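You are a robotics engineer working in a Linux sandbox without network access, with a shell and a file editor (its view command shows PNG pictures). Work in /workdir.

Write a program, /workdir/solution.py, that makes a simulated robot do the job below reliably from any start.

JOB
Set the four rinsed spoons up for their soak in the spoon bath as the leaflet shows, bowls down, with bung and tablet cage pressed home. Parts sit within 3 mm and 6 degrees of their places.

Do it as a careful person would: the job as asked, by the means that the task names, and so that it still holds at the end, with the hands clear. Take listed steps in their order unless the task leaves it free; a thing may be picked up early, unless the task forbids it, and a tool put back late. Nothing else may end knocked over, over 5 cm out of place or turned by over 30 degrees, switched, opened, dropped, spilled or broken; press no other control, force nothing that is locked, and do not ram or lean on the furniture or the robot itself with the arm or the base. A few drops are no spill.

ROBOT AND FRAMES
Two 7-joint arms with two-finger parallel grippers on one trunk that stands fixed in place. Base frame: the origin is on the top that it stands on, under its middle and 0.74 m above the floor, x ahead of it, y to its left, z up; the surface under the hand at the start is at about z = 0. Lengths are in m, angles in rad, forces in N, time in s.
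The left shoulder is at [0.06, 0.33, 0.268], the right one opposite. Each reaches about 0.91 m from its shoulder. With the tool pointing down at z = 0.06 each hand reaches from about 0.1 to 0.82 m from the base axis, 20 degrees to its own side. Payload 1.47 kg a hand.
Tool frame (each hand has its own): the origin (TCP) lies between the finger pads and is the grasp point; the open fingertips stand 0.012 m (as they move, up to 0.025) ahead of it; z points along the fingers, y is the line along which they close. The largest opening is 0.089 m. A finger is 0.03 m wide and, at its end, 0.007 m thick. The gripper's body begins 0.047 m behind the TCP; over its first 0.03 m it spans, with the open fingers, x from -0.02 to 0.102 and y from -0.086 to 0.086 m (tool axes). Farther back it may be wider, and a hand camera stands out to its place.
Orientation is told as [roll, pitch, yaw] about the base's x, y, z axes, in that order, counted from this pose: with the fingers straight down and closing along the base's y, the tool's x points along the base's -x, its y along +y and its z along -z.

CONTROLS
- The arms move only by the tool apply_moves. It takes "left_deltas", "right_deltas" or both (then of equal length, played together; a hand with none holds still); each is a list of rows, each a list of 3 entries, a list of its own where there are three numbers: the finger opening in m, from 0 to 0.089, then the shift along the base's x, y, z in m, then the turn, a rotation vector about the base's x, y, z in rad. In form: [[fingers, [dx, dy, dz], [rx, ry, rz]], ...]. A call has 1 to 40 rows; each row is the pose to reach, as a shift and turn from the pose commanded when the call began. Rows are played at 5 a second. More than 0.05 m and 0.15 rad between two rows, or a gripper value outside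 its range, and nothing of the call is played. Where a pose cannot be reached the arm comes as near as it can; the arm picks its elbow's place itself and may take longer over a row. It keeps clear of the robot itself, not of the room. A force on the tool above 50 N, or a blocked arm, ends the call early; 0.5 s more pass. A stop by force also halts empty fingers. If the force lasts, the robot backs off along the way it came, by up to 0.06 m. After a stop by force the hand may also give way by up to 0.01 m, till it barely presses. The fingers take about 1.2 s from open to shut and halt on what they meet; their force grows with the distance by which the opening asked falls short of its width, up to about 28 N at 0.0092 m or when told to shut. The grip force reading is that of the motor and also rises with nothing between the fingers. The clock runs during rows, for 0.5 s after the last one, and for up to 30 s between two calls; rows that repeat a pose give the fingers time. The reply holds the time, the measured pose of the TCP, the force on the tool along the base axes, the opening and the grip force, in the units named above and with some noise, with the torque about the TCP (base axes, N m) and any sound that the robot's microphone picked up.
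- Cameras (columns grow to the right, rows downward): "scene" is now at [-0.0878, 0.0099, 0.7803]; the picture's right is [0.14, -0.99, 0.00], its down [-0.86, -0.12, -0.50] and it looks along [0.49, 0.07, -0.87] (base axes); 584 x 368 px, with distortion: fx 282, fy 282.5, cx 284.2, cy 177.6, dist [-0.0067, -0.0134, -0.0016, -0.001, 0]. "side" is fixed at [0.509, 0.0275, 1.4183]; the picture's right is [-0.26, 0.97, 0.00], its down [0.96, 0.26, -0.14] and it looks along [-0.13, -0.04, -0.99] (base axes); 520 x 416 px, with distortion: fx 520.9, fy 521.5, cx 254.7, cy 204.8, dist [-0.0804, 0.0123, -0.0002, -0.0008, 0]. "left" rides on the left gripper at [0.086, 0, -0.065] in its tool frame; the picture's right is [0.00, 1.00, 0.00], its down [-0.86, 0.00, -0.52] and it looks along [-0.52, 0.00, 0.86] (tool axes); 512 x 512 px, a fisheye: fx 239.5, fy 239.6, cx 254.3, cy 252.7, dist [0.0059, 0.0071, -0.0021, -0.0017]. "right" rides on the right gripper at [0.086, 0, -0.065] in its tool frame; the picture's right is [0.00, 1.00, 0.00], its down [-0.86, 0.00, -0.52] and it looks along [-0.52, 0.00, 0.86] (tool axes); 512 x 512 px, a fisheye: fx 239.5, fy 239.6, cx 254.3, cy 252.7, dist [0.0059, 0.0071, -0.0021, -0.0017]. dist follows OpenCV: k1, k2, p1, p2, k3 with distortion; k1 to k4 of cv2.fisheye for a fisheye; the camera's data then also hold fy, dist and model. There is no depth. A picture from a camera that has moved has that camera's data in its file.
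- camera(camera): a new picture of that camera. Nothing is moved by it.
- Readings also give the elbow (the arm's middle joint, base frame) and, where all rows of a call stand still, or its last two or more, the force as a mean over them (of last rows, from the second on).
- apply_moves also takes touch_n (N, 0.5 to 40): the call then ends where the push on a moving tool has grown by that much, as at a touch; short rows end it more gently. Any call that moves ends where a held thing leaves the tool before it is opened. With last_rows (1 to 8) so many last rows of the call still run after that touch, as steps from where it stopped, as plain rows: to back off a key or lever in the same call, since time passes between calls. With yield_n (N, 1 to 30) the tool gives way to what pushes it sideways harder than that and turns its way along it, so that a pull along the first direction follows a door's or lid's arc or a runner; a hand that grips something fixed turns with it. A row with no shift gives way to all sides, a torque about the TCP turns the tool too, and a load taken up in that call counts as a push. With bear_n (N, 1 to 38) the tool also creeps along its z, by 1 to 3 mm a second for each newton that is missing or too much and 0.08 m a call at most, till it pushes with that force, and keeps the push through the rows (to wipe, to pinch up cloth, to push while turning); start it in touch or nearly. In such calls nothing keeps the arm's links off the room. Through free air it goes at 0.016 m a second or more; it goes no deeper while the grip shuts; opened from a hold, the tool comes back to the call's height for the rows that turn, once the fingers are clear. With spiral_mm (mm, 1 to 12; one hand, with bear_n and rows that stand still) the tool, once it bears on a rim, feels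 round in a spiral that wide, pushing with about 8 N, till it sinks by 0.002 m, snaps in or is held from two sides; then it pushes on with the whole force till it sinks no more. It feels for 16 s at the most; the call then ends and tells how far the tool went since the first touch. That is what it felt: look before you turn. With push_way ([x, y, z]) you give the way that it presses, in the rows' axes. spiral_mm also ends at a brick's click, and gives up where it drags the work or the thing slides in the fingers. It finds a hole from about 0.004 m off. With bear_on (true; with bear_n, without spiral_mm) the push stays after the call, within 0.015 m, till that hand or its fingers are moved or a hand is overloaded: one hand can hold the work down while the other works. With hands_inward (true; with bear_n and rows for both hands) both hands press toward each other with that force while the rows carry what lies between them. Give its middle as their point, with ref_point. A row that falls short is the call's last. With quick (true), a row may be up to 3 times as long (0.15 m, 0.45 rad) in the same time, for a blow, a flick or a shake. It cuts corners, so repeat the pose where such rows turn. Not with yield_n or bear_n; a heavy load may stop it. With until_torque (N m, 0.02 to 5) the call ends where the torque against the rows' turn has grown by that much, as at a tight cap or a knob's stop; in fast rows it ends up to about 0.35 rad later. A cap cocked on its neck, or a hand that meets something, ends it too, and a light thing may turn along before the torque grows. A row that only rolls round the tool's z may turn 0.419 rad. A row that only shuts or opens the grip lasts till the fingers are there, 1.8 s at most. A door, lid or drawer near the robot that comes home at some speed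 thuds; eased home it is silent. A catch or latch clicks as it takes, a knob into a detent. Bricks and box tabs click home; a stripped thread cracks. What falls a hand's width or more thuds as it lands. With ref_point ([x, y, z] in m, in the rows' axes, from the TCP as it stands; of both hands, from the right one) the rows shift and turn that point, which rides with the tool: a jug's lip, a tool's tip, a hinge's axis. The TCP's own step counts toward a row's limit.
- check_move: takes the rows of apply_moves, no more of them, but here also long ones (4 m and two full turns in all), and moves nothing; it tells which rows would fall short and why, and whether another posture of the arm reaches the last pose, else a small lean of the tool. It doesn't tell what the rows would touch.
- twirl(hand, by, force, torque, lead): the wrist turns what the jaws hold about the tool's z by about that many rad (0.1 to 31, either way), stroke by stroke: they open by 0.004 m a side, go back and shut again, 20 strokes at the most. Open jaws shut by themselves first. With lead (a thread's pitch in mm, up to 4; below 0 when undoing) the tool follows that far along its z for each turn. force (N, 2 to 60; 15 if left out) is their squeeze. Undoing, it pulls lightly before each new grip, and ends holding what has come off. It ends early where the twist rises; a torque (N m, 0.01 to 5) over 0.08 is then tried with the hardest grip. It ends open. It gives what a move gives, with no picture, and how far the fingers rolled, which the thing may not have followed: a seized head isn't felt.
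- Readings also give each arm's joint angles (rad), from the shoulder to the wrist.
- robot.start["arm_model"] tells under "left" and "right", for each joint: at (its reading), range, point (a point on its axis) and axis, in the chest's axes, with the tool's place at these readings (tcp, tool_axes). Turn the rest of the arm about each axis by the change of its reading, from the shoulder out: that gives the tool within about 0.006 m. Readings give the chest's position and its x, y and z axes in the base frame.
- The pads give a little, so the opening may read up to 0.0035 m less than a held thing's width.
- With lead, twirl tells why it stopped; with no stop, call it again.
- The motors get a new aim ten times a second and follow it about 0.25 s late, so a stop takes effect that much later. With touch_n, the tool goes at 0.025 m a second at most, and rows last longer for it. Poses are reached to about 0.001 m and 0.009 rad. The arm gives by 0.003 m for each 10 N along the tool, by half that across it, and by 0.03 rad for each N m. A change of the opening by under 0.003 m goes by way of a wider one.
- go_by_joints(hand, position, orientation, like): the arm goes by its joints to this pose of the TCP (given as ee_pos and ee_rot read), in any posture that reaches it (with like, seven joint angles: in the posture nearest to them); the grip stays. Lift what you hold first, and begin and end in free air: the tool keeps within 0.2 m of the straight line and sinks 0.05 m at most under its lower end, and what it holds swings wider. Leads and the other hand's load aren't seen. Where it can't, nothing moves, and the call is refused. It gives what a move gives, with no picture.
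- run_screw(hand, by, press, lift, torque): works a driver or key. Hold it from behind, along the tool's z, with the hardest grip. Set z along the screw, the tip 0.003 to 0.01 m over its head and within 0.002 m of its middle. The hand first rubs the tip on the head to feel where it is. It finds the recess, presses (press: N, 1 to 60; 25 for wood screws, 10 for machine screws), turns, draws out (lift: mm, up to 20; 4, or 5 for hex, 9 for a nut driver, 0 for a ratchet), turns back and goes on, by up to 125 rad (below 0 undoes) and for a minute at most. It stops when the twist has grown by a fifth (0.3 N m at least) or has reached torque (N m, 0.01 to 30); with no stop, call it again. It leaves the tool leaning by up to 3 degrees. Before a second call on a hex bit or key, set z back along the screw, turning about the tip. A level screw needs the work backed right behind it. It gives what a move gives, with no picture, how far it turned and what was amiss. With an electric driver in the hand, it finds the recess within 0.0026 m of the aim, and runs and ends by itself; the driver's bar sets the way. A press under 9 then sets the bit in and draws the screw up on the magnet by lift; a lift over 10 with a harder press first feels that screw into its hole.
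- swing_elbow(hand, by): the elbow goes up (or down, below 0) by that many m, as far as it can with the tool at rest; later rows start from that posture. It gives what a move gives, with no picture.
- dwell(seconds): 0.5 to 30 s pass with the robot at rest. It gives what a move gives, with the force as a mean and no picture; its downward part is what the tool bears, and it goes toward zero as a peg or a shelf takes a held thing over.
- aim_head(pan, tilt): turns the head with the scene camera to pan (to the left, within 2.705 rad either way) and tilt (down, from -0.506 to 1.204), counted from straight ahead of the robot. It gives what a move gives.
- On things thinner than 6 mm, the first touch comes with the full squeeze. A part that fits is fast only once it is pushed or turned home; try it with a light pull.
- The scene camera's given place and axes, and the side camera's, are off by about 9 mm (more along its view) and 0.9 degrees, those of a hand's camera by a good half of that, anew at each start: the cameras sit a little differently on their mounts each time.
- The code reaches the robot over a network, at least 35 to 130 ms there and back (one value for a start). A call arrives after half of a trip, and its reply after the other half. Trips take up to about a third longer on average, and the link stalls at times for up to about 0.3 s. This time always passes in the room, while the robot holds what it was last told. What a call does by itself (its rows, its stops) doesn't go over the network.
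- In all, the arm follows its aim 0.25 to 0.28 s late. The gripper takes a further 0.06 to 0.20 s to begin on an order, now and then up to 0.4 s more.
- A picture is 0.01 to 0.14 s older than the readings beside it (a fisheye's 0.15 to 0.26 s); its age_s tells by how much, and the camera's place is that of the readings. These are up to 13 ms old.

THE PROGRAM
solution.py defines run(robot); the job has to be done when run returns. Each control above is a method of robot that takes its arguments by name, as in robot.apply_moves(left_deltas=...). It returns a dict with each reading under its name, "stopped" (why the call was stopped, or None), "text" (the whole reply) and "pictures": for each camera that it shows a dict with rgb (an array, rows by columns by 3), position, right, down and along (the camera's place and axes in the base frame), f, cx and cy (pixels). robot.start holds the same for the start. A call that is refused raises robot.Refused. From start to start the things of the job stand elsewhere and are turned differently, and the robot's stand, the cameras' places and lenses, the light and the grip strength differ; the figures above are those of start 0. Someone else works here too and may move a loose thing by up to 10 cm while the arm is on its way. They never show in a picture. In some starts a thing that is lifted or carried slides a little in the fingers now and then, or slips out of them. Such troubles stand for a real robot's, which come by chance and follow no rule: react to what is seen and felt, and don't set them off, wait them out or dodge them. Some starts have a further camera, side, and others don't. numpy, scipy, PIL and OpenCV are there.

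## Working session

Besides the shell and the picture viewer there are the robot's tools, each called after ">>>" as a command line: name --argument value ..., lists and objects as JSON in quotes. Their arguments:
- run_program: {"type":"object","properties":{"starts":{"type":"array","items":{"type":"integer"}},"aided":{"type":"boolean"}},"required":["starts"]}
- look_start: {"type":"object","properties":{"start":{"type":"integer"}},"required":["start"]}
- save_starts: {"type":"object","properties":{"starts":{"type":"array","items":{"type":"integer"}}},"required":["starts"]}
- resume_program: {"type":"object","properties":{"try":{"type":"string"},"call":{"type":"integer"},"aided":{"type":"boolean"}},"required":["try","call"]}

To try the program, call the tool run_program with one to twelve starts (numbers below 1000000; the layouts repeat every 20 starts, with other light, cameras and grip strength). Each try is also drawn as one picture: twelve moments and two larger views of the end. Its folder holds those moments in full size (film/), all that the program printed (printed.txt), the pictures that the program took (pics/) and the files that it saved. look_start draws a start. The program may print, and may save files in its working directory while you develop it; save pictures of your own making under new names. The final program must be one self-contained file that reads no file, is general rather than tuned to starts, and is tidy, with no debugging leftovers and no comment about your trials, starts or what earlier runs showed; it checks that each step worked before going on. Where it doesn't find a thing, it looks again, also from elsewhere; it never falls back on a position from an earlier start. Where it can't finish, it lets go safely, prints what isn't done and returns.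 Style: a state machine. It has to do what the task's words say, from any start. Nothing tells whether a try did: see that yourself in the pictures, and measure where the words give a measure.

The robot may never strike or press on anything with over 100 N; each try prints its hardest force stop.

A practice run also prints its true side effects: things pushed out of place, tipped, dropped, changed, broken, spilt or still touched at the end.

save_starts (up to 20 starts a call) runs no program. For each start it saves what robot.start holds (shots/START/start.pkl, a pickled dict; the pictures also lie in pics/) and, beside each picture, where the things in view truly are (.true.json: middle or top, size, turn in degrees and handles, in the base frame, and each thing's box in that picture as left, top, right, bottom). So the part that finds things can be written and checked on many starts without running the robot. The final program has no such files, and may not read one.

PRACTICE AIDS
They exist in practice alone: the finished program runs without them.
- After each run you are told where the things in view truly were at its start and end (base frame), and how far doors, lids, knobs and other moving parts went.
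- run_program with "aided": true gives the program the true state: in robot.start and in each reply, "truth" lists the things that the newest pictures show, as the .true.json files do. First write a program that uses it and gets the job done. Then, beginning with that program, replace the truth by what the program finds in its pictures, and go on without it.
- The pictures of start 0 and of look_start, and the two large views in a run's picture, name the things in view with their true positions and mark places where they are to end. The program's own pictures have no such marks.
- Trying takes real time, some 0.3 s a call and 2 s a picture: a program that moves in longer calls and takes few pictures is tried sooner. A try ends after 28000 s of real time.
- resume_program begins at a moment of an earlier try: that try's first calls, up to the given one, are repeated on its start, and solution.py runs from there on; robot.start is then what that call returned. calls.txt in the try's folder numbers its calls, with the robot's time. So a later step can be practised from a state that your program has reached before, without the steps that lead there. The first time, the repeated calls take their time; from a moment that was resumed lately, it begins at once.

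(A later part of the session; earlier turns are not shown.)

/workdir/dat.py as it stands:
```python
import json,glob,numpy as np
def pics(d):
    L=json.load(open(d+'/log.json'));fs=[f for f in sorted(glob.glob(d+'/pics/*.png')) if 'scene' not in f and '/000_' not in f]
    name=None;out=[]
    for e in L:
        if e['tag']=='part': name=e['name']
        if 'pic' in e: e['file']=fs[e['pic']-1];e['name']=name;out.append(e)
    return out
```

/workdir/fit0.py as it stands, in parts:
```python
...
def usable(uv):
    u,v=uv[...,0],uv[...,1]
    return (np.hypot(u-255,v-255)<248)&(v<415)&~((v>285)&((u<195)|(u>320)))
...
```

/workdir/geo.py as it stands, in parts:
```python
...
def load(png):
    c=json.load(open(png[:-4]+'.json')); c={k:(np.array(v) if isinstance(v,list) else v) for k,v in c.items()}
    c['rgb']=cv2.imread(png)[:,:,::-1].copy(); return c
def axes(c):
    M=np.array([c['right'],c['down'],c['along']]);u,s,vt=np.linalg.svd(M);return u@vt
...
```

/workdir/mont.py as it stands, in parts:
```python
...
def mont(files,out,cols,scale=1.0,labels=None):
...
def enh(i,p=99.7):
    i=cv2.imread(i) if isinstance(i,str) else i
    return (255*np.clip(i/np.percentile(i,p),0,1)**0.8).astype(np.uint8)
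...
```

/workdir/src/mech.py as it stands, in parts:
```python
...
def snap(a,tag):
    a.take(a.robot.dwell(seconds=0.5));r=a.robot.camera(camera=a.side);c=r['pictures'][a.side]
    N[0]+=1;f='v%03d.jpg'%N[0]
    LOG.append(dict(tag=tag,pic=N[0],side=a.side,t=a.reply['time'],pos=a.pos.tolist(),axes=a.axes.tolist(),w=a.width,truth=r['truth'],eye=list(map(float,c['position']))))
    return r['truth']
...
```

View /workdir/pics/a.png

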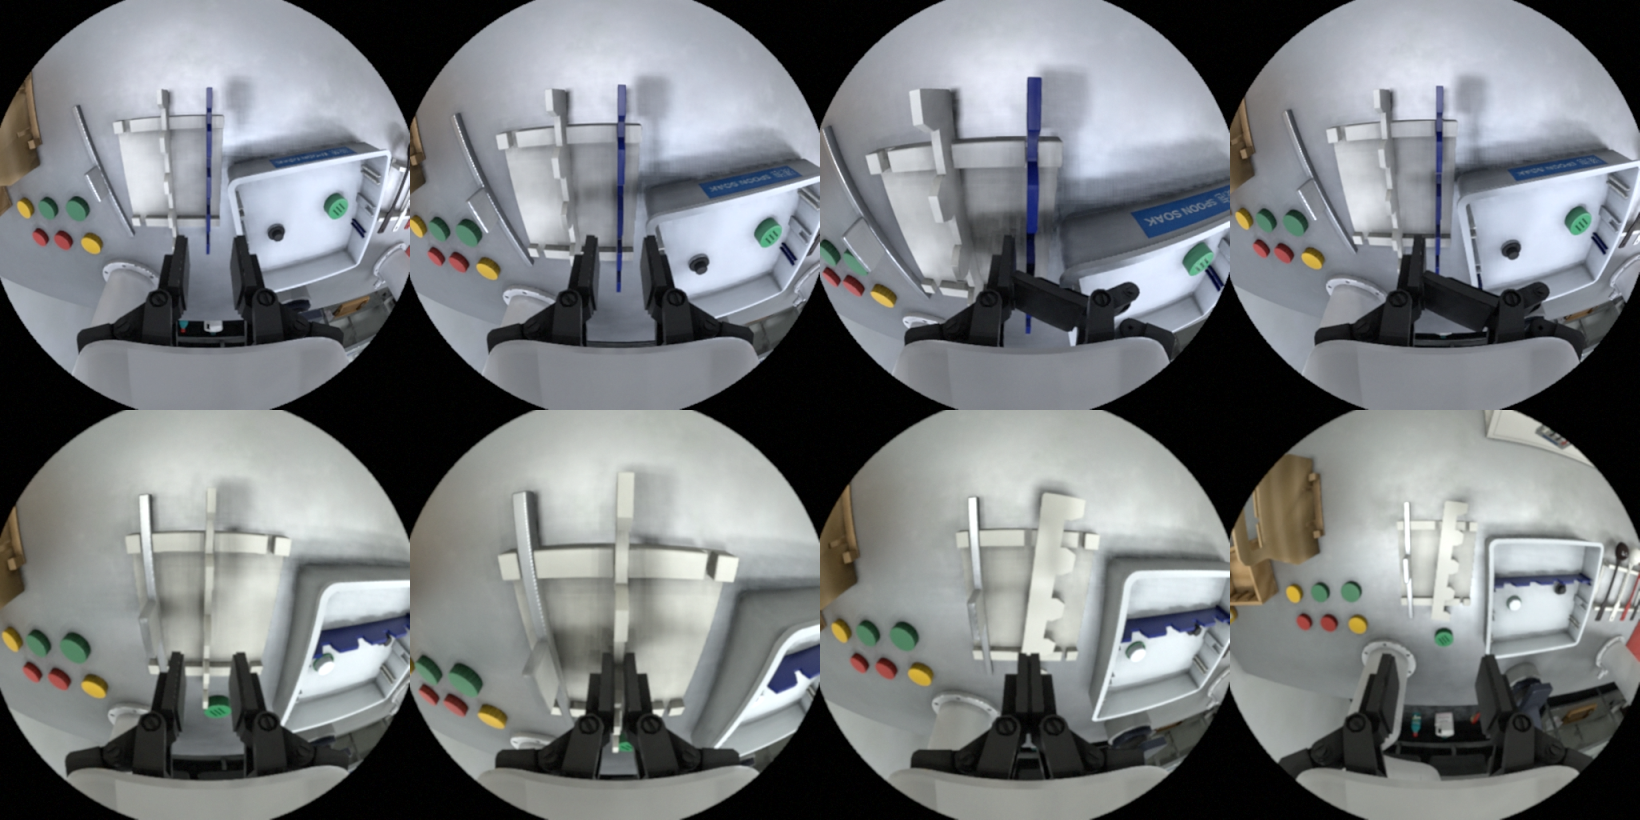

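```bash
cd /workdir && cat > src/a_geometry.py <<'E'
"""Sets four spoons up in the spoon bath, with bung, tablet, cage, combs and weight bar."""
import itertools

import cv2
import numpy as np
from scipy.spatial import cKDTree
from scipy.spatial.transform import Rotation

# ---------------------------------------------------------------- geometry

MM = 0.001
X, Y, Z = np.eye(3)
TOOL_DOWN = np.diag([-1.0, 1.0, -1.0])


def unit(vectors):
    return vectors / (np.linalg.norm(vectors, axis=-1, keepdims=True) + 1e-12)


def wrap(angle):
    return (angle + np.pi) % (2 * np.pi) - np.pi


def turn(vector):
    return cv2.Rodrigues(np.asarray(vector, float))[0]


def turn_vector(matrix):
    return Rotation.from_matrix(matrix).as_rotvec()


def heading(yaw):
    return np.array([np.cos(yaw), np.sin(yaw), 0.0])


def bearing(vector):
    return np.arctan2(vector[1], vector[0])


class Pose:
    """A rigid placement: pose(points) maps points, a * b chains, ~a inverts."""

    def __init__(self, pos=(0, 0, 0), axes=np.eye(3)):
        self.pos, self.axes = np.array(pos, float), np.array(axes, float)

    def __call__(self, points):
        return np.asarray(points) @ self.axes.T + self.pos

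    def __mul__(self, other):
        return Pose(self(other.pos), self.axes @ other.axes)

    def __invert__(self):
        return Pose(-self.pos @ self.axes, self.axes.T)

    def __add__(self, shift):
        return Pose(self.pos + shift, self.axes)

    def nudged(self, step):
        """Shifted by step[:3] and turned by step[3:], both in its own axes."""
        return self * Pose(step[:3], turn(step[3:]))

    def offset(self, other):
        """The step that nudges this pose onto the other."""
        return np.r_[(other.pos - self.pos) @ self.axes, turn_vector(self.axes.T @ other.axes)]


def tool_axes(yaw, pitch=0.0):
    return turn(yaw * Z) @ turn(pitch * Y) @ TOOL_DOWN


class Shape:
    """A solid made of lofts (stacks of rings, in mm), as triangles and samples of its convex edges."""

    def __init__(self, *lofts, spacing=2.5 * MM):
        triangles, edges = [], []
        for rings in lofts:
            caps = rings[[0, -1]].mean(1, keepdims=True) + 0 * rings[:1]
            rings = np.concatenate([caps[:1], rings, caps[1:]]) * MM
            a, d = rings[:-1], rings[1:]
            b, c = np.roll(a, -1, 1), np.roll(d, -1, 1)
            normals = unit(np.cross(c - a, d - b))
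            triangles += [np.stack(t, 2).reshape(-1, 3, 3) for t in ((a[1:], b[1:], c[1:]), (a[:-1], c[:-1], d[:-1]))]
            edges.append(np.stack([a[1:], b[1:], normals[1:], normals[:-1]], 2).reshape(-1, 4, 3))
            edges.append(np.stack([a, d, np.roll(normals, 1, 1), normals], 2).reshape(-1, 4, 3))
        self.triangles = np.concatenate(triangles)
        start, end, left, right = np.concatenate(edges).transpose(1, 0, 2)
        convex = np.sum(np.cross(left, right) * unit(end - start), 1) > 0.02
        counts = np.ceil(np.linalg.norm(end - start, axis=1) / spacing - 0.3).astype(int) * convex
        index = np.repeat(np.arange(len(counts)), counts)
        along = np.concatenate([(np.arange(n) + 0.5) / n for n in counts if n])[:, None]
        self.points = start[index] + along * (end - start)[index]
        self.tangents = unit(end - start)[index]
        self.faces = np.stack([left[index], right[index]])
        self.sharp = np.sum(left * right, 1)[index] < 0.8

    def hides(self, eye, points):
        """Which points lie behind the solid as seen from the eye, all in its own frame."""
        corners = self.triangles - eye
        normal = np.cross(corners[:, 1] - corners[:, 0], corners[:, 2] - corners[:, 0])
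        depth = np.sum(normal * corners[:, 0], 1)
        corners, normal, depth = corners[depth < 0], normal[depth < 0], depth[depth < 0]
        rays = points - eye - 1.5 * MM * unit(points - eye)
        hit = rays @ normal.T < depth
        for i in range(3):
            hit &= rays @ np.cross(corners[:, i - 1], corners[:, i]).T < 0
        return hit.any(1)

    def outline(self, eye):
        """Indices of the edge samples that show from the eye."""
        facing = np.sum(self.faces * (eye - self.points), 2) > 0
        index = np.flatnonzero((facing[0] != facing[1]) | (facing[0] & self.sharp))
        return index[~self.hides(eye, self.points[index])]


def lathe(profile, centre=(0, 0), sides=28):
    """Loft round an upright axis from (radius, height) pairs."""
    circle = [heading(a) for a in np.arange(sides) * 2 * np.pi / sides]
    return np.array([[r * c + [*centre, z] for c in circle] for r, z in profile])


def beam(sections):
    """Loft along x from (x, width, bottom, top) sections."""
    return np.array([[[x, -w / 2, low], [x, w / 2, low], [x, w / 2, high], [x, -w / 2, high]]
                     for x, w, low, high in sections], float)


def tray(profile, half, corner):
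    """Loft round a rounded rectangle from (outset, height) pairs."""
    angles = np.radians([q + a for q in (0, 90, 180, 270) for a in (0, 30, 60, 90)])
    centres = np.repeat([[1, 1, 0], [-1, 1, 0], [-1, -1, 0], [1, -1, 0]], 4, 0) * [half[0] - corner, half[1] - corner, 0]
    return np.array([[c + (corner + out) * heading(a) + z * Z for c, a in zip(centres, angles)] for out, z in profile])


def comb(gap):
    flank = [(-gap / 2 - 5.2, 34), (-gap / 2, 25), (-gap / 2 + 0.01, 20)]
    notch = flank + [(-x, z) for x, z in flank[::-1]]
    top = [(-101, 34)] + [(middle + x, z) for middle in (-70.5, -23.5, 23.5, 70.5) for x, z in notch] + [(101, 34)]
    return Shape(beam([(x, 5, 0, z) for x, z in top]))


BUNG = Shape(lathe([(10.5, 0), (10.5, 4.5), (13.5, 4.51), (13.5, 6.5), (8, 6.51), (8, 17)]))
TABLET = Shape(lathe([(11.5, 0), (11.5, 13)]))
CAGE = Shape(lathe([(16, 15), (16, 0), (18.5, 0), (18.5, 17)], sides=36))
BAR = Shape(beam([(-101, 8, 0, 10), (-20, 8, 0, 10), (-19.99, 8, 0, 38), (19.99, 8, 0, 38), (20, 8, 0, 10), (101, 8, 0, 10)]))
SPOON = Shape(beam([(x, w, 1, 3.5) for x, w in ((-95, 20.5), (-51, 19), (-45, 10.5), (42, 9), (57, 14))]),
              lathe([(19.7, 0)] + [(19.7 * np.cos(a), 2.3 + 19.7 * np.sin(a)) for a in np.arange(0, 1.5, 0.28)], (75.3, 0)))
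BATH = Shape(tray([(2.5, 0), (2.5, 49), (7.2, 49.01), (7.2, 52), (0, 52), (0, 6)], (102.5, 104.5), 3), spacing=5 * MM)
E
cat > src/b_vision.py <<'E'


# ---------------------------------------------------------------- pictures

CAMERA_PLACE = np.array([0.086, 0.0, -0.065])
FINGER_PROFILE = [(0, 7), (35, 11), (42, 17), (58, 33), (72, 42)]
OPPONENT = np.array([[1 / 3, 1 / 3, 1 / 3], [1, -1, 0], [-0.5, -0.5, 1]], np.float32)


def tip_reach(opening):
    """How far the fingertips stand ahead of the TCP."""
    return np.sqrt(0.055 ** 2 - (opening / 2 - 0.0089) ** 2) - 0.0298


class View:
    """A hand camera's picture; it shares its arm's correction of the camera's mount."""

    def __init__(self, picture, tool, opening, mount):
        self.lens = {key: picture[key] for key in ("f", "fy", "cx", "cy", "dist")}
        u, _, vt = np.linalg.svd(np.array([picture[key] for key in ("right", "down", "along")]).T)
        self.nominal = Pose(picture["position"], u @ vt)
        self.tool, self.opening, self.mount = tool, opening, mount
        self.rgb = np.asarray(picture["rgb"], np.uint8)
        self.usable = self.clear_of_gripper()
        colours = self.rgb[self.usable][::7] + 4.0
        tint = colours / colours.mean(1, keepdims=True)
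        neutral = np.abs(tint - np.median(tint, 0)).max(1) < 0.06
        self.grey = np.median(tint[neutral], 0) * np.median(colours[neutral])

    @property
    def camera(self):
        return self.nominal.nudged(self.mount)

    def pixels(self, points, camera=None):
        x, y, z = np.moveaxis((~(camera or self.camera))(points), -1, 0)
        radius = np.hypot(x, y) + 1e-12
        angle = np.arctan2(radius, z)
        scale = angle * np.polyval([*self.lens["dist"][::-1], 1], np.minimum(angle, 1.4) ** 2) / radius
        return np.stack([self.lens["f"] * scale * x + self.lens["cx"], self.lens["fy"] * scale * y + self.lens["cy"]], -1)

    def clear_of_gripper(self):
        mask = cv2.circle(np.zeros(self.rgb.shape[:2], np.uint8), (256, 256), 270, 1, -1)
        for side, pair in itertools.product((1, -1), zip(FINGER_PROFILE, FINGER_PROFILE[1:])):
            corners = [[x, side * (self.opening / 2 + y * MM), tip_reach(self.opening) - up * MM]
                       for up, out in pair for y in (0, out) for x in (-0.015, 0.015)]
            cv2.fillConvexPoly(mask, cv2.convexHull(self.pixels(self.tool(corners)).round().astype(np.int32)), 0)
        mask[410:] = 0
        return cv2.erode(mask, np.ones((7, 7)), borderValue=0) > 0

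    def sees(self, pixels):
        cols, rows = np.moveaxis(np.clip(pixels.round().astype(int), 0, np.array(self.usable.shape[::-1]) - 1), -1, 0)
        return self.usable[rows, cols]

    def colours(self, pixels):
        """Brightness, red-green and blue-yellow at a grid of pixels, relative to the picture's grey."""
        image = ((self.rgb + np.float32(4)) / self.grey.astype(np.float32)) @ OPPONENT.T
        return cv2.remap(image, pixels.astype(np.float32), None, cv2.INTER_LINEAR)

    def edges(self, points, tangents, reach):
        """For each edge sample: the nearby edge pixel, the normal there and a weight from 0 to 1."""
        pixels = self.pixels(points)
        along = self.pixels(points + 0.1 * MM * tangents) - pixels
        length = np.linalg.norm(along, axis=1) * np.linalg.norm(points - self.camera.pos, axis=1) / (0.1 * MM * self.lens["f"])
        along = unit(along)
        normals = along @ [[0, 1], [-1, 0]]
        steps = np.arange(-reach - 2.5, reach + 2.6, 0.5)
        grid = pixels[:, None, None] + np.array([-1.2, 0, 1.2])[:, None, None] * along[:, None, None] \
            + steps[:, None] * normals[:, None, None]
        strips = self.colours(grid.reshape(len(points), -1, 2)).reshape(*grid.shape[:3], 3)
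        profile = strips.mean(1)
        across = np.linalg.norm(cv2.filter2D(profile, -1, np.array([[-1, -2, -3, -2, 0, 2, 3, 2, 1]]) / 18), axis=2)
        sideways = np.linalg.norm(strips[:, 2] - strips[:, 0], axis=2) / 2.4
        contrast = across / (profile[..., 0] + 0.25)
        clear = contrast ** 2 / (contrast ** 2 + 0.02 ** 2) / (1 + (sideways / (0.5 * across + 1e-6)) ** 2)
        before, middle, after = across[:, 4:-6], across[:, 5:-5], across[:, 6:-4]
        peak = (middle >= before) & (middle > after)
        shift = steps[5:-5] + 0.25 * (before - after) / np.minimum(before - 2 * middle + after, -1e-9)
        weight = clear[:, 5:-5] * peak
        best = np.argmax(weight * middle ** 0.3 * np.exp(-(steps[5:-5] / reach) ** 2), 1)
        shift, weight = (a[np.arange(len(best)), best] for a in (shift * peak, weight))
        return pixels + shift[:, None] * normals, normals, weight * (length > 0.3)


def fit(shape, pose, views, spread, reaches=(3, 2, 1.5, 1.5), screens=(), mount=None):
    """Moves the pose, within its spread (six standard deviations), onto the edges in the views.

    Screens are (shape, pose) pairs that may hide it. A given mount is corrected too, in place.
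    Returns the pose and the share of its outline that the pictures confirm.
    """
    prior, shown = pose, []
    for view in views:
        eye = view.camera.pos
        index = shape.outline((~pose)(eye))
        index = index[view.sees(view.pixels(pose(shape.points[index])))]
        for other, place in screens:
            index = index[~other.hides((~place)(eye), (~place * pose)(shape.points[index]))]
        if len(index) > 5:
            shown.append((view, shape.points[index], shape.tangents[index]))
    if not shown:
        return pose, 0.0
    stiffness = np.r_[1 / np.asarray(spread) ** 2, [] if mount is None else [1 / 0.01 ** 2] * 6]
    for reach in reaches:
        errors, slopes, weights = [], [], []
        for view, points, tangents in shown:
            found, normals, weight = view.edges(pose(points), tangents @ pose.axes.T, reach)
            pixels = view.pixels(pose(points))
            slope = np.stack([np.sum((view.pixels(pose(points) + 1e-6 * a) - pixels) * normals, 1) for a in np.eye(3)], 1) / 1e-6
            blocks = [(points, slope @ pose.axes)]
            if mount is not None:
                blocks.append(((~view.camera * pose)(points), -slope @ view.camera.axes))
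            slopes.append(np.hstack([m for arm, push in blocks for m in (push, np.cross(arm, push))]))
            errors.append(np.sum((found - pixels) * normals, 1))
            weights.append(weight)
        errors, slopes, weights = map(np.concatenate, (errors, slopes, weights))
        drift = np.r_[prior.offset(pose), [] if mount is None else mount]
        step = np.zeros(len(drift))
        for _ in range(6):
            trust = weights / (1 + ((errors - slopes @ step) / (reach / 3)) ** 2)
            step = np.linalg.solve(slopes.T @ (slopes * trust[:, None]) + np.diag(stiffness),
                                   slopes.T @ (trust * errors) - stiffness * drift)
        pose = pose.nudged(step[:6])
        if mount is not None:
            mount += step[6:]
    return pose, np.mean(weights * np.exp(-(errors - slopes @ step) ** 2))
E
cat > T.py <<'E'
import sys,os,json,glob,time,pickle,numpy as np,cv2
np.set_printoptions(linewidth=200,suppress=True,precision=2)
src=''.join(open(f).read() for f in sorted(glob.glob('/workdir/src/[a-z]_*.py')))
open('/workdir/S.py','w').write(src)
from S import *
from dat import pics
from mont import mont,enh
RUNS=sorted(glob.glob('/workdir/data/01[01]_start*'))
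def mkview(e,mounts):
    c=json.load(open(e['file'][:-4]+'.json'));c['rgb']=cv2.imread(e['file'])[:,:,::-1]
    v=View(c,Pose(e['pos'],e['axes']),e['w'],mounts[e['side']]);v.e=e;return v
def tpose(t):
    return Pose([*t['centre'][:2],t['foot_top_z'][0]],turn(np.radians(t['yaw'])*Z))
def truth0(P,name):
    for e in P:
        ts=[t for t in e['truth'] if t['name']==name]
        if ts: return ts
def draw(v,items,scale=2,box=None,mask=False):
    im=cv2.resize(enh(v.rgb[:,:,::-1]),None,fx=scale,fy=scale,interpolation=cv2.INTER_CUBIC)
    if mask:
        cs,_=cv2.findContours(cv2.resize(v.usable.astype(np.uint8),None,fx=scale,fy=scale,interpolation=cv2.INTER_NEAREST),cv2.RETR_LIST,cv2.CHAIN_APPROX_NONE);cv2.drawContours(im,cs,-1,(0,255,255),1)
    allp=[]
    for sh,p in items:
        i=sh.outline((~p)(v.camera.pos));q=(v.pixels(p(sh.points[i]))+.5)*scale-.5;allp.append(q)
        for u in q: cv2.circle(im,tuple((u*16).round().astype(int).tolist()),14,(0,0,255),-1,cv2.LINE_AA,4)
    if box:
        c=np.clip(np.median(allp[0],0),np.array(box)/2,512*scale-np.array(box)/2).astype(int);im=im[c[1]-box[1]//2:c[1]+box[1]//2,c[0]-box[0]//2:c[0]+box[0]//2]
    return im
E
cat > t_cal.py <<'E'
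from T import *
out={};ims=[]
for d in RUNS:
    P=pics(d);b=tpose(truth0(P,'spoon bath')[0]);M={s:np.zeros(6) for s in('left','right')};B={}
    for s in M:
        V=[mkview(e,M) for e in P if e['side']==s and e['tag'] in('calib','survey')];t=time.time()
        p,q=fit(BATH,b,V,[.01,.01,.002,.002,.002,.1],(8,6,4,3,2,1.5,1.5),mount=M[s]);B[s]=p
        print(d[-8:],s,M[s]*1000,b.offset(p)*1000,round(q,2),round(time.time()-t,2))
    out[d]=(M,B)
    if len(ims)<2: ims.append(draw(mkview([e for e in P if e['tag']=='calib'][4],M),[(BATH,p)],mask=True))
pickle.dump(out,open('cal.pkl','wb'));mont(ims,'pics/a.png',2,.9)
E
python t_cal.py
```

```text
0_start2 left [-0.47 -0.52 -0.67  6.95  6.03 -1.21] [ 0.63  0.6  -1.3  -1.26 -3.25  7.68] 0.78 0.56
0_start2 right [ -2.38  -2.78   2.76 -10.79  -7.75  -0.87] [-0.09 -1.15  0.97 -2.12  2.59  6.79] 0.74 0.41
_start10 left [ 0.    0.12 -4.11  2.49  2.57  4.35] [ 0.41 -0.6  -0.66 -0.77 -3.04 -2.17] 0.77 0.34
_start10 right [ 0.76 -2.37 -1.62 -7.09  0.9  -2.09] [ 0.41  1.1   0.66 -1.63  3.61 -1.7 ] 0.76 0.32
_start14 left [ 5.65  2.31 -2.7   5.73  0.51 -1.74] [-1.44  0.06 -1.13  2.    3.8  -3.8 ] 0.73 0.34
_start14 right [-2.6  -1.3  -3.26  0.91  2.27 -7.31] [ 0.32 -0.2   0.45  1.61 -3.07 -2.79] 0.74 0.34
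_start17 left [  1.35   3.1    0.19 -10.02  -0.36  10.27] [-0.32  0.59 -0.55  0.99  4.79 -0.51] 0.7 0.35
_start17 right [  0.98   2.01  -4.36 -13.07  16.5   -2.31] [-0.5  -1.    0.24  0.68 -4.2  -1.64] 0.74 0.34
1_start4 left [ 0.03 -0.4   2.54  9.17 -0.37  9.88] [-1.45 -0.58 -0.94  0.79 -2.07 -4.48] 0.77 0.5
1_start4 right [  0.76  -9.96   1.56 -39.24   8.49   5.46] [ 0.32 -0.94 -0.59 -4.35  3.48 -3.18] 0.49 0.34
1_start5 left [  2.66   1.11  -2.44   2.83 -21.42 -10.21] [ 0.27 -1.15 -1.63 -2.92  5.95  1.38] 0.44 0.33
1_start5 right [-0.49  0.31  5.14 -6.22  5.65  3.14] [-0.03  0.1   0.62  1.25 -2.88  6.94] 0.74 0.29
1_start6 left [-3.18 -5.4  -4.97 -8.04 -9.89 -1.77] [-0.87  0.96 -0.87 -1.19 -2.28  5.05] 0.76 0.47
1_start6 right [ -1.91  -0.65  -6.9  -26.38  11.09   5.79] [-1.19  0.54 18.05 -3.01 -3.46  6.67] 0.47 0.35
1_start7 left [-2.75 -7.23  3.69 -1.44 -0.55 -9.98] [ 0.31  1.17 -0.68  2.05  2.53 -0.02] 0.74 0.32
1_start7 right [ 5.94  1.97  0.55 -2.33  2.31 -6.83] [-0.3  -0.71  0.07  1.92 -3.39  1.22] 0.73 0.32
```

View /workdir/pics/a.png

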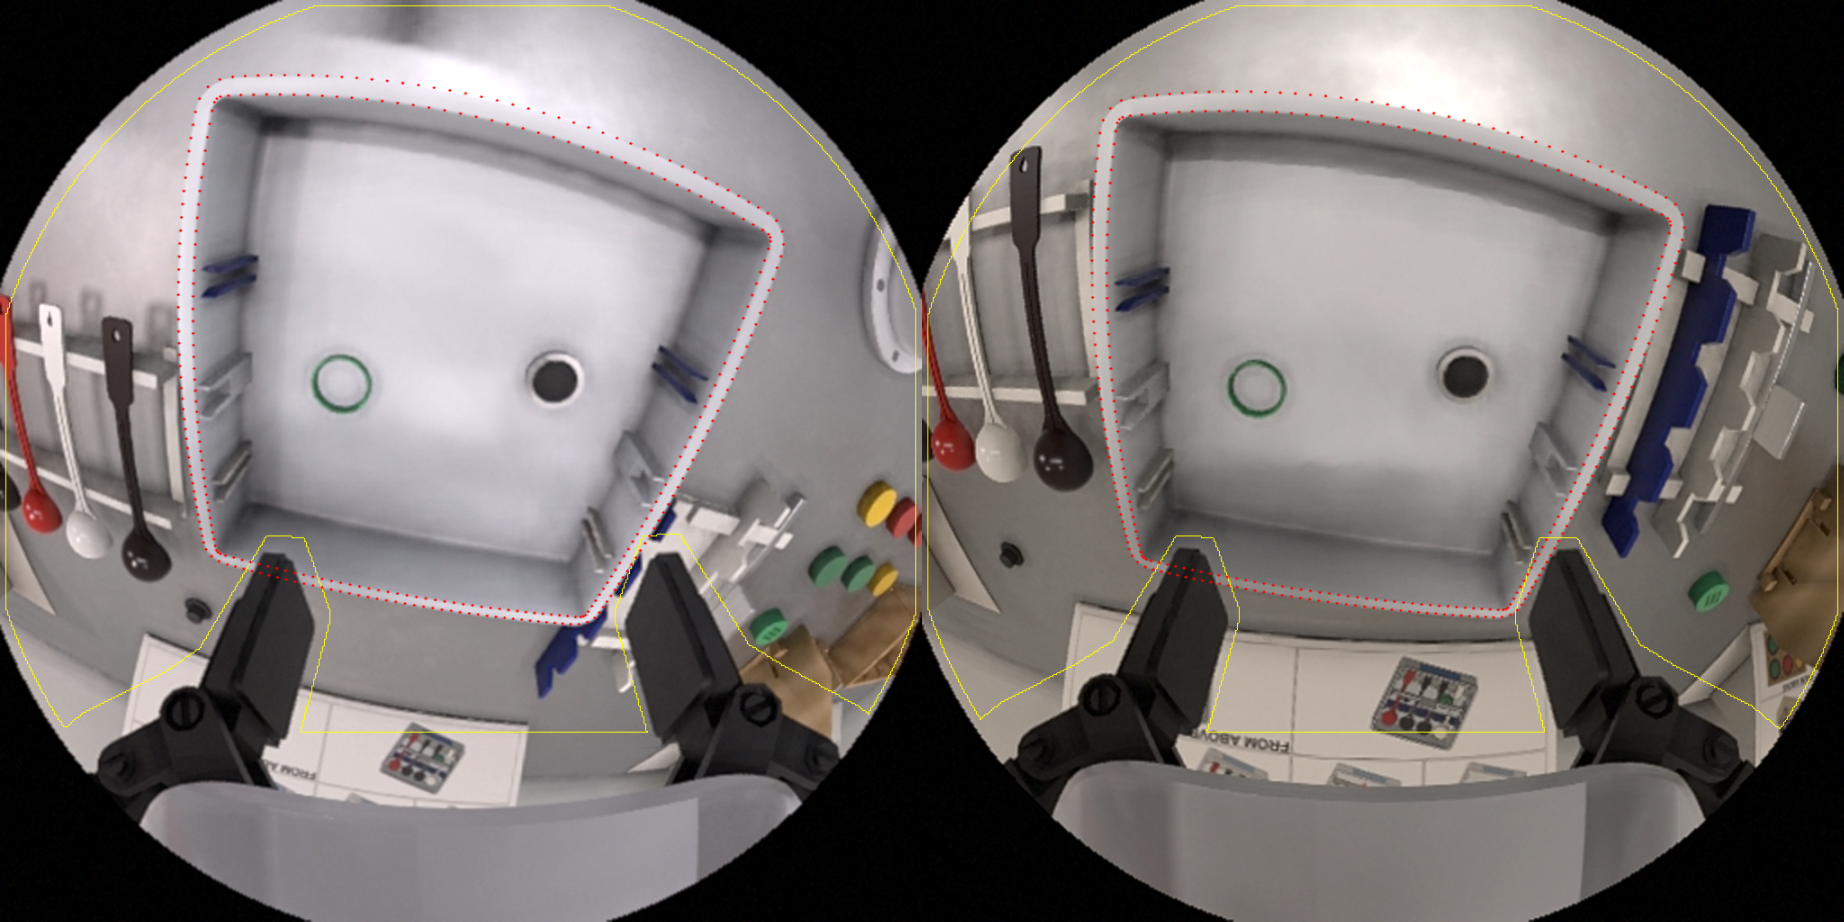

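```bash
cd /workdir && python - <<'E'
s=open('src/a_geometry.py').read()
s=s[:s.index('BATH = ')]+'''DRAIN, RING = (50.3, 9.05), (-48.3, -16.0)
FLOOR_MARKS = Shape(lathe([(10.85, 10.4), (10.85, 10.5)], DRAIN), lathe([(14.8, 7.4), (14.8, 7.5)], RING))
BATH = Shape(tray([(2.5, 0), (2.5, 49), (7.2, 49.01), (7.2, 52), (0, 52), (0, 6)], (102.5, 104.5), 3), spacing=5 * MM)
'''
open('src/a_geometry.py','w').write(s)
s=open('src/b_vision.py').read()
s=s.replace("FINGER_PROFILE = [(0, 7), (35, 11), (42, 17), (58, 33), (72, 42)]","FINGER_PROFILE = [(0, 7, 10), (35, 11, 15), (42, 17, 15), (58, 33, 15), (72, 42, 15)]")
s=s.replace("corners = [[x, side * (self.opening / 2 + y * MM), tip_reach(self.opening) - up * MM]\n                       for up, out in pair for y in (0, out) for x in (-0.015, 0.015)]","corners = [[x * MM, side * (self.opening / 2 + y * MM), tip_reach(self.opening) - up * MM]\n                       for up, out, half in pair for y in (0, out) for x in (-half, half)]")
s=s.replace("np.ones((7, 7)), borderValue","np.ones((5, 5)), borderValue")
open('src/b_vision.py','w').write(s)
E
cat > t_cal.py <<'E'
from T import *
out={};rs=[]
DR=Shape(lathe([(10.85, 10.4), (10.85, 10.5)]));RG=Shape(lathe([(14.8,6),(14.8, 9), (12.5,9),(12.5,6)]))
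for d in RUNS:
    P=pics(d);b=tpose(truth0(P,'spoon bath')[0]);M={s:np.zeros(6) for s in('left','right')};B={}
    for s in M:
        V=[mkview(e,M) for e in P if e['side']==s and e['tag'] in('calib','survey')];t=time.time()
        b2=b.nudged(np.r_[np.random.randn(2)*.003,0,0,0,np.random.randn()*.03])
        p,q0=fit(FLOOR_MARKS,b2,V,[.01,.01,.0002,.0002,.0002,.1],(12,10,8,6,4,3),mount=M[s])
        p,q=fit(BATH,p,V,[.01,.01,.002,.002,.002,.1],(4,3,2,1.5,1.5),mount=M[s]);B[s]=p
        r=[]
        for sh,c in((DR,DRAIN),(RG,RING)):
            u,k=fit(sh,p*Pose([c[0]*MM,c[1]*MM,0]),V[4:],[.01,.01,.01,1e-4,1e-4,1e-4],(2,2,1.5,1.5));r+=list((~p*u).pos*1000)+[k]
        rs.append(r)
        print(d[-8:],s[0],(M[s]*1000).round(1),(b.offset(p)*1000).round(1),round(q0,2),round(q,2),np.round(r,1))
    out[d]=(M,B)
print(np.mean(rs,0),np.std(rs,0))
pickle.dump(out,open('cal.pkl','wb'))
E
python t_cal.py
```

```text
0_start2 l [-0.5 -0.5 -0.7  7.   6.  -1.2] [ 0.6  0.6 -1.3 -1.2 -3.3  7.7] 0.7 0.78 [ 50.6   9.    0.2   0.9 -47.9 -16.1  -1.2   0.8]
0_start2 r [ -2.4  -2.8   2.8 -10.8  -7.8  -0.9] [-0.1 -1.2  1.  -2.1  2.6  6.8] 0.71 0.74 [ 50.2   9.    0.5   0.9 -48.3 -16.1  -1.5   0.8]
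_start10 l [-0.   0.1 -4.1  2.6  2.7  4.3] [ 0.4 -0.6 -0.7 -0.8 -3.1 -2.2] 0.69 0.76 [ 50.6   9.1   0.1   0.9 -47.9 -16.1  -1.2   0.8]
_start10 r [ 0.7 -2.4 -1.6 -7.1  0.9 -2.1] [ 0.4  1.1  0.7 -1.6  3.6 -1.7] 0.75 0.76 [ 50.2   9.    0.6   0.9 -48.3 -16.2  -1.4   0.8]
_start14 l [ 5.6  2.3 -2.7  5.8  0.6 -1.8] [-1.4  0.1 -1.1  2.   3.9 -3.7] 0.71 0.72 [ 50.1   9.    0.5   0.9 -48.3 -16.1  -1.1   0.8]
_start14 r [-2.6 -1.3 -3.2  1.   2.2 -7.3] [ 0.3 -0.2  0.4  1.6 -3.1 -2.8] 0.71 0.74 [ 50.4   9.1   0.3   0.9 -48.  -15.9  -1.4   0.8]
_start17 l [ 1.4  3.2  0.4 -9.8 -0.4 10.2] [-0.3  0.6 -0.7  0.6  4.4 -0.8] 0.73 0.74 [ 50.2   9.1   0.1   0.9 -48.2 -15.8  -0.5   0.8]
_start17 r [  1.    2.   -4.4 -13.1  16.5  -2.3] [-0.5 -1.   0.2  0.7 -4.1 -1.6] 0.71 0.73 [ 50.5   9.2   0.1   0.9 -48.  -15.9  -1.1   0.8]
1_start4 l [ 0.  -0.4  2.5  9.3 -0.3  9.8] [-1.5 -0.6 -0.9  0.9 -2.  -4.4] 0.69 0.77 [ 50.4   9.1   0.4   0.9 -48.1 -16.   -1.6   0.8]
1_start4 r [-0.1  1.9  6.6 -1.4  7.7  7.8] [ 0.2 -1.1  0.3 -2.8 -1.3 -4.2] 0.73 0.73 [ 50.4   9.    0.3   0.9 -48.  -16.2  -2.    0.8]
1_start5 l [-8.8  2.3 -2.1 -3.   0.  -3.3] [-0.8 -1.5 -0.6  1.3  3.1  7.1] 0.68 0.75 [ 50.4   9.1  -0.    0.9 -48.3 -15.9  -1.9   0.8]
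1_start5 r [-0.5  0.3  5.1 -6.2  5.7  3.1] [-0.   0.1  0.6  1.2 -2.9  7. ] 0.67 0.73 [ 50.5   9.2   0.1   0.9 -47.9 -15.9  -1.    0.8]
1_start6 l [-3.2 -5.4 -5.  -8.  -9.8 -1.8] [-0.9  1.  -0.9 -1.2 -2.4  5.1] 0.7 0.75 [ 50.5   8.9   0.2   0.9 -48.  -16.2  -1.2   0.8]
1_start6 r [ 2.9 -1.1 15.2 -3.8  1.9  2.2] [ 0.4 -0.5  0.6 -0.9  3.5  4.3] 0.72 0.73 [ 50.1   9.    0.5   0.9 -48.4 -16.2  -1.5   0.8]
1_start7 l [ -2.7  -7.2   3.7  -1.4  -0.6 -10. ] [ 0.3  1.2 -0.7  2.   2.5 -0. ] 0.62 0.74 [ 50.4   9.2   0.1   0.8 -48.3 -15.9  -1.4   0.7]
1_start7 r [ 6.   2.   0.6 -2.4  2.3 -6.8] [-0.3 -0.7  0.1  1.9 -3.4  1.1] 0.68 0.72 [ 50.5   9.2   0.1   0.9 -48.  -15.9  -1.1   0.8]
[ 50.37   9.07   0.25   0.91 -48.12 -16.03  -1.31   0.77] [0.16 0.1  0.18 0.03 0.16 0.14 0.35 0.01]
```

```bash
cd /workdir && sed -i 's/DRAIN, RING = (50.3, 9.05), (-48.3, -16.0)/DRAIN, RING = (50.4, 9.05), (-48.1, -16.05)/; s/lathe(\[(10.85, 10.4), (10.85, 10.5)\], DRAIN), lathe(\[(14.8, 7.4), (14.8, 7.5)\], RING)/lathe([(10.85, 10.6), (10.85, 10.7)], DRAIN), lathe([(14.8, 6.1), (14.8, 6.2)], RING)/' src/a_geometry.py && cat >> T.py <<'E'
def groups(P):
    G=[]
    for e in P:
        if e['name'] is None: continue
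        if e['tag']=='stereo' and (not G or G[-1][-1]['tag']!='stereo'): G.append([])
        if G: G[-1].append(e)
    return G
def part_truth(g,tag='near'):
    e=([e for e in g if e['tag']==tag] or [None])[0]
    ts=[t for t in e['truth'] if t['name']==e['name']] if e else []
    return min(ts,key=lambda t:np.linalg.norm(np.subtract(t['centre'],e['pos']))) if ts else None
SH={'drain bung':BUNG,'sterilising tablet':TABLET,'tablet cage':CAGE,'blue comb':comb(11.5),'white comb':comb(22.5),'steel weight bar':BAR,'white dosing spoon':SPOON,'brown dosing spoon':SPOON,'red dosing spoon':SPOON}
E
cat > t_fit.py <<'E'
from T import *
CAL=pickle.load(open('cal.pkl','rb'));ims=[];R={}
for d in RUNS:
    P=pics(d);M,B=CAL[d]
    for g in groups(P):
        t=part_truth(g);n=g[0]['name']
        if t is None or t['tilt'] not in(0,180): continue
        V=[mkview(e,M) for e in g if e['tag'] in('stereo','hover','near')]
        p0=tpose(t);sp=[.005,.005,.005,.03,.03,.05]
        p,q=fit(SH[n],p0,V[:-1],sp);p,q=fit(SH[n],p,V[-3:],sp)
        R.setdefault(n,[]).append(np.r_[(p.pos-p0.pos)*1000,np.degrees(p0.offset(p)[3:]),q])
        if d.endswith(sys.argv[1]) and len(R[n])<99 and n not in [i[0] for i in ims]:
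            v=mkview([e for e in g if e['tag']=='gripped'][0],M)
            ims.append((n,draw(V[-1],[(SH[n],p)],3,(300,900)),draw(v,[(SH[n],p)],2,(240,900))))
for n,r in R.items(): print(n[:10],len(r),np.mean(r,0),np.std(r,0),np.min(r,0)[-1].round(2))
cv2.imwrite('pics/a.png',np.hstack([i[1] for i in ims if 'brown' not in i[0] and 'white d' not in i[0]]))
E
python t_fit.py start14
```

```text
drain bung 8 [-0.07 -0.18 -0.69  0.35 -0.13 -0.02  0.6 ] [0.6  0.39 1.14 1.38 1.59 0.08 0.01] 0.58
sterilisin 8 [-0.6   0.41 -1.03 -0.15 -0.32 -0.03  0.48] [2.09 0.68 3.11 0.54 0.92 0.25 0.12] 0.19
tablet cag 7 [ 0.2   0.7  -2.3   0.22 -0.01 -0.02  0.75] [1.24 0.69 0.28 0.28 0.33 0.36 0.03] 0.69
blue comb 8 [ 0.15  0.71 -2.13  0.66 -0.12  0.    0.63] [1.18 0.89 0.81 0.72 0.35 0.16 0.02] 0.6
white comb 8 [-0.21  0.37 -1.45  0.15  0.34 -0.07  0.53] [0.93 0.79 0.53 0.34 0.31 0.06 0.03] 0.48
white dosi 8 [-0.26  0.06  2.35  0.21 -0.83  0.01  0.55] [0.69 0.72 1.5  0.71 0.76 0.05 0.01] 0.53
brown dosi 14 [-0.34 -0.33  1.33 -0.18 -1.46 -0.04  0.64] [0.61 0.68 2.   0.51 0.44 0.06 0.02] 0.62
red dosing 8 [-0.25  0.09  2.79 -0.18 -1.51 -0.06  0.67] [0.62 0.72 0.58 0.53 0.2  0.05 0.01] 0.65
steel weig 8 [-0.66  0.73 -4.02  1.44 -0.07 -0.11  0.47] [0.87 0.94 2.97 1.62 1.42 0.53 0.04] 0.39
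```

View /workdir/pics/a.png

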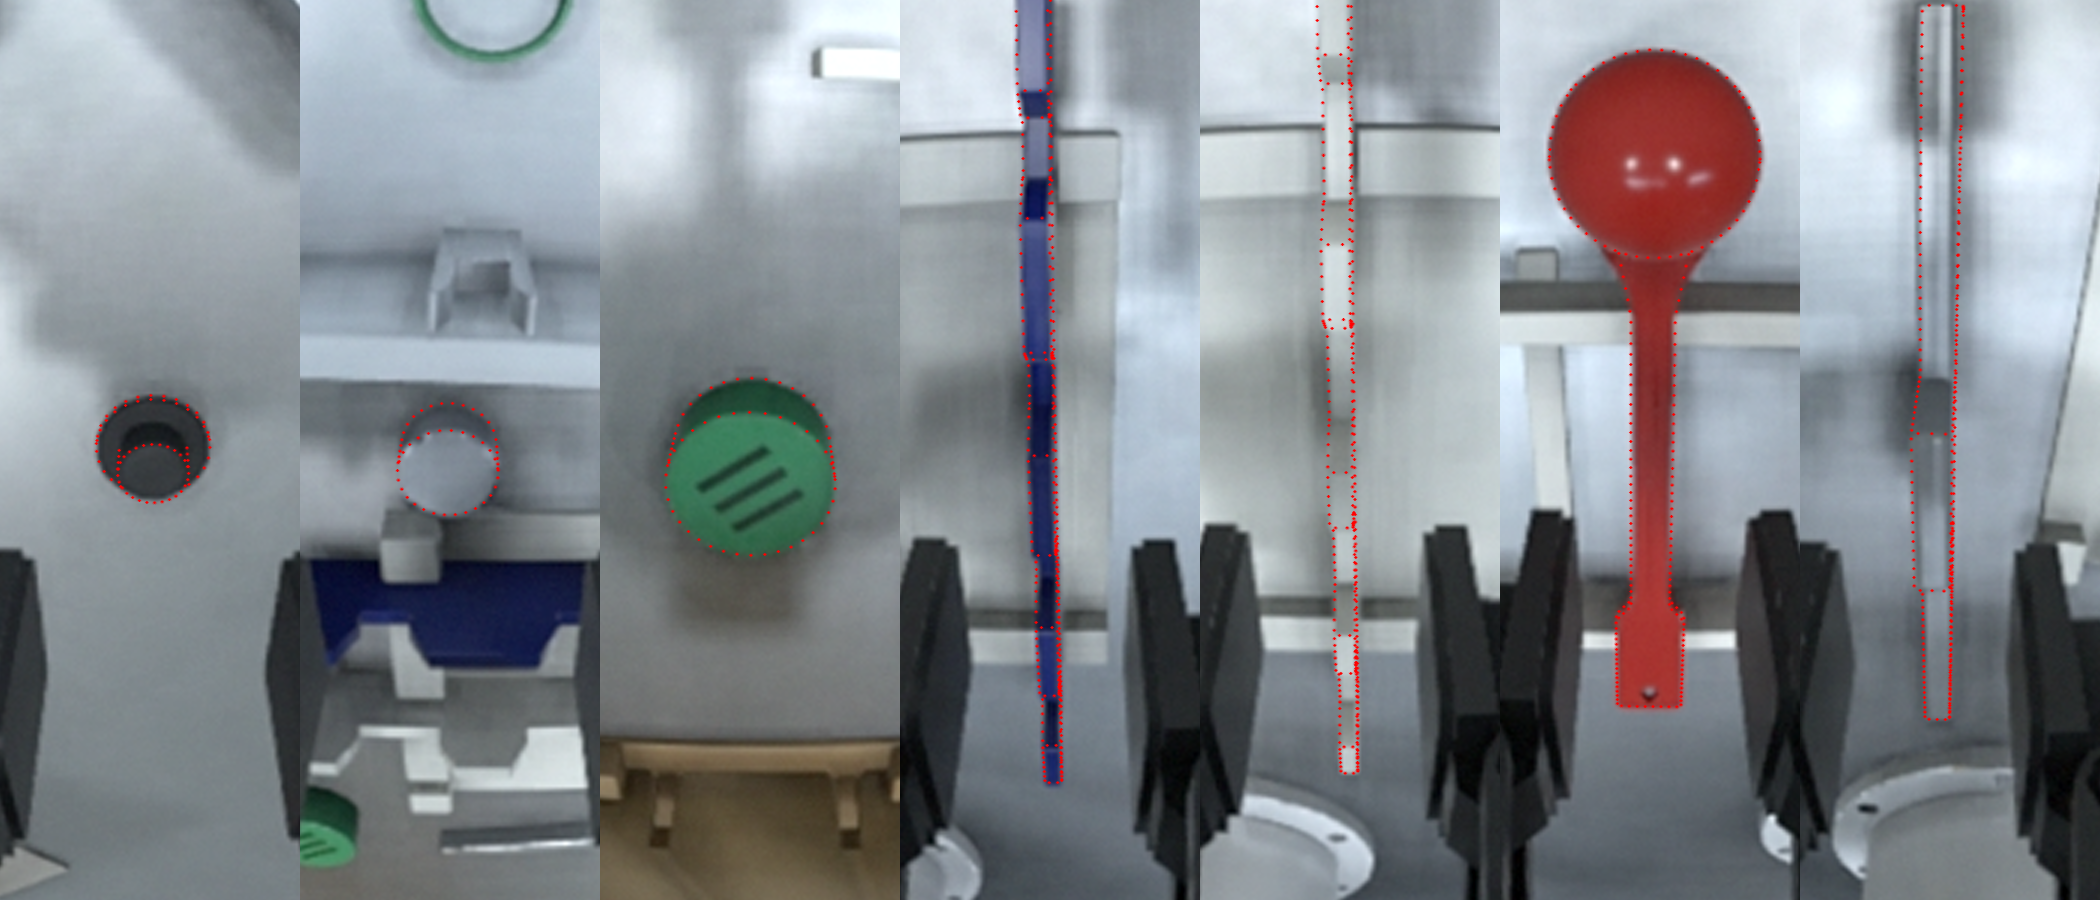

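```bash
cd /workdir && sed -i 's/FINGER_PROFILE = \[(0, 7, 10)/FINGER_PROFILE = [(0, 7, 13)/' src/b_vision.py && cat > t_shape.py <<'E'
from T import *
CAL=pickle.load(open('cal.pkl','rb'))
def spoon(p): return Shape(beam([(x, w, p[0], p[1]) for x, w in ((p[2], p[3]), (p[4], p[5]), (p[6], p[7]), (p[8], p[9]), (58, p[10]))]),
              lathe([(p[11], p[12])] + [(p[11] * np.cos(a), p[13] + p[14] * np.sin(a)) for a in np.arange(0, 1.5, 0.28)], (p[15], 0)))
def cage(p): return Shape(lathe([(p[0],p[1]),(p[2],p[3])],sides=36))
def bung(p): return Shape(lathe([(10.5, 0), (10.5, p[0]), (p[1], p[0]+.01), (p[1], p[2]), (p[3], p[2]+.01), (p[3], p[4])]))
def cmb(p):
    flank = [(-p[0]/2, p[1]), (-p[2] / 2, p[3]), (-p[2] / 2 + 0.01, p[4])]
    notch = flank + [(-x, z) for x, z in flank[::-1]]
    top = [(-p[5], p[1])] + [(middle + x, z) for middle in (-70.5, -23.5, 23.5, 70.5) for x, z in notch] + [(p[5], p[1])]
    return Shape(beam([(x, p[6], 0, z) for x, z in top]))
def bar(p): return Shape(beam([(-p[0], p[1], 0, p[2]), (-p[3], p[1], 0, p[2]), (-p[3]+.01, p[5], 0, p[4]), (p[3]-.01, p[5], 0, p[4]), (p[3], p[1], 0, p[2]), (p[0], p[1], 0, p[2])]))
J={'red dosing spoon':(spoon,[1,3.5,-95,20.5,-51,19,-45,10.5,42,9,19,19.7,0,2.3,19.7,75.3]),'tablet cage':(cage,[18.5,0,18.5,17]),'sterilising tablet':(cage,[11.5,0,11.5,13]),'drain bung':(bung,[4.5,13.5,6.5,8,17]),'blue comb':(cmb,[22,34,11.5,25,20,101,5]),'white comb':(cmb,[32.5,34,22.5,25,20,101,5]),'steel weight bar':(bar,[101,8,10,20,38,8])}
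D={n:[] for n in J}
for d in RUNS:
    P=pics(d);M,B=CAL[d];G=groups(P)
    for k,g in enumerate(G):
        t=part_truth(g);n=g[0]['name']
        if n not in J or t is None or t['tilt'] not in(0,180): continue
        s=g[0]['side'];es=[e for e in g if e['tag'] in('hover','near')]+[e for e in P if e['tag']=='calib' and e['side']==s]
        if n[:3] in('red','whi','ste') and 'steril' not in n: es+=[e for e in G[k-1 if n[0]!='s' else 4] if e['tag'] in('near','gripped','hover') and e['side']==s]
        D[n].append([tpose(t)+Z*B[s].pos[2],[mkview(e,M) for e in es]])
for n,(f,p0) in J.items():
    p=np.array(p0,float)
    for it in range(5):
        sh=f(p);ds=[f(p+1e-4*e) for e in np.eye(len(p))];ds=[(x.points-sh.points) if len(x.points)==len(sh.points) else 0*sh.points for x in ds];H=np.eye(len(p))*5;g=-5*(p-p0)
        for it2 in D[n]:
            pose,q=fit(sh,it2[0],it2[1],[.005,.005,1e-5,1e-5,1e-5,.05],(2,1.5));it2[0]=pose
            for v in it2[1]:
                i=sh.outline((~pose)(v.camera.pos));i=i[v.sees(v.pixels(pose(sh.points[i])))]
                if len(i)<5: continue
                fo,no,w=v.edges(pose(sh.points[i]),sh.tangents[i]@pose.axes.T,2.5);px=v.pixels(pose(sh.points[i]));e=np.sum((fo-px)*no,1);w=w/(1+(e/.8)**2)
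                A=np.stack([np.sum((v.pixels(pose(sh.points[i]+x[i]))-px)*no,1)/1e-4 for x in ds],1);H+=A.T@(A*w[:,None]);g+=A.T@(w*e)
        p+=1.3*np.linalg.solve(H,g)
    print(n,p.round(1))
ims=[]
for pose,V in D['steel weight bar'][:8]:
    for v in (V[1],V[-2]): ims.append(draw(v,[(BAR,pose)],2,(220,700)))
mont(ims,'pics/a.png',8)
E
python t_shape.py
```

```text
red dosing spoon [  2.3   3.8 -94.6  20.8 -50.1  18.4 -43.1   9.7  43.9   8.9  22.6  20.3   1.3   3.   20.1  74.9]
tablet cage [18.3  0.6 18.3 16.9]
sterilising tablet [11.3  0.  11.2 12.8]
drain bung [ 5.  13.7  5.6  7.5 16.6]
blue comb [ 21.9  33.9  12.5  24.9  19.7 100.7   4.7]
white comb [ 32.3  34.3  22.7  25.   20.2 100.9   4.8]
steel weight bar [101.1   6.5   9.   19.3  37.6   7.1]
```

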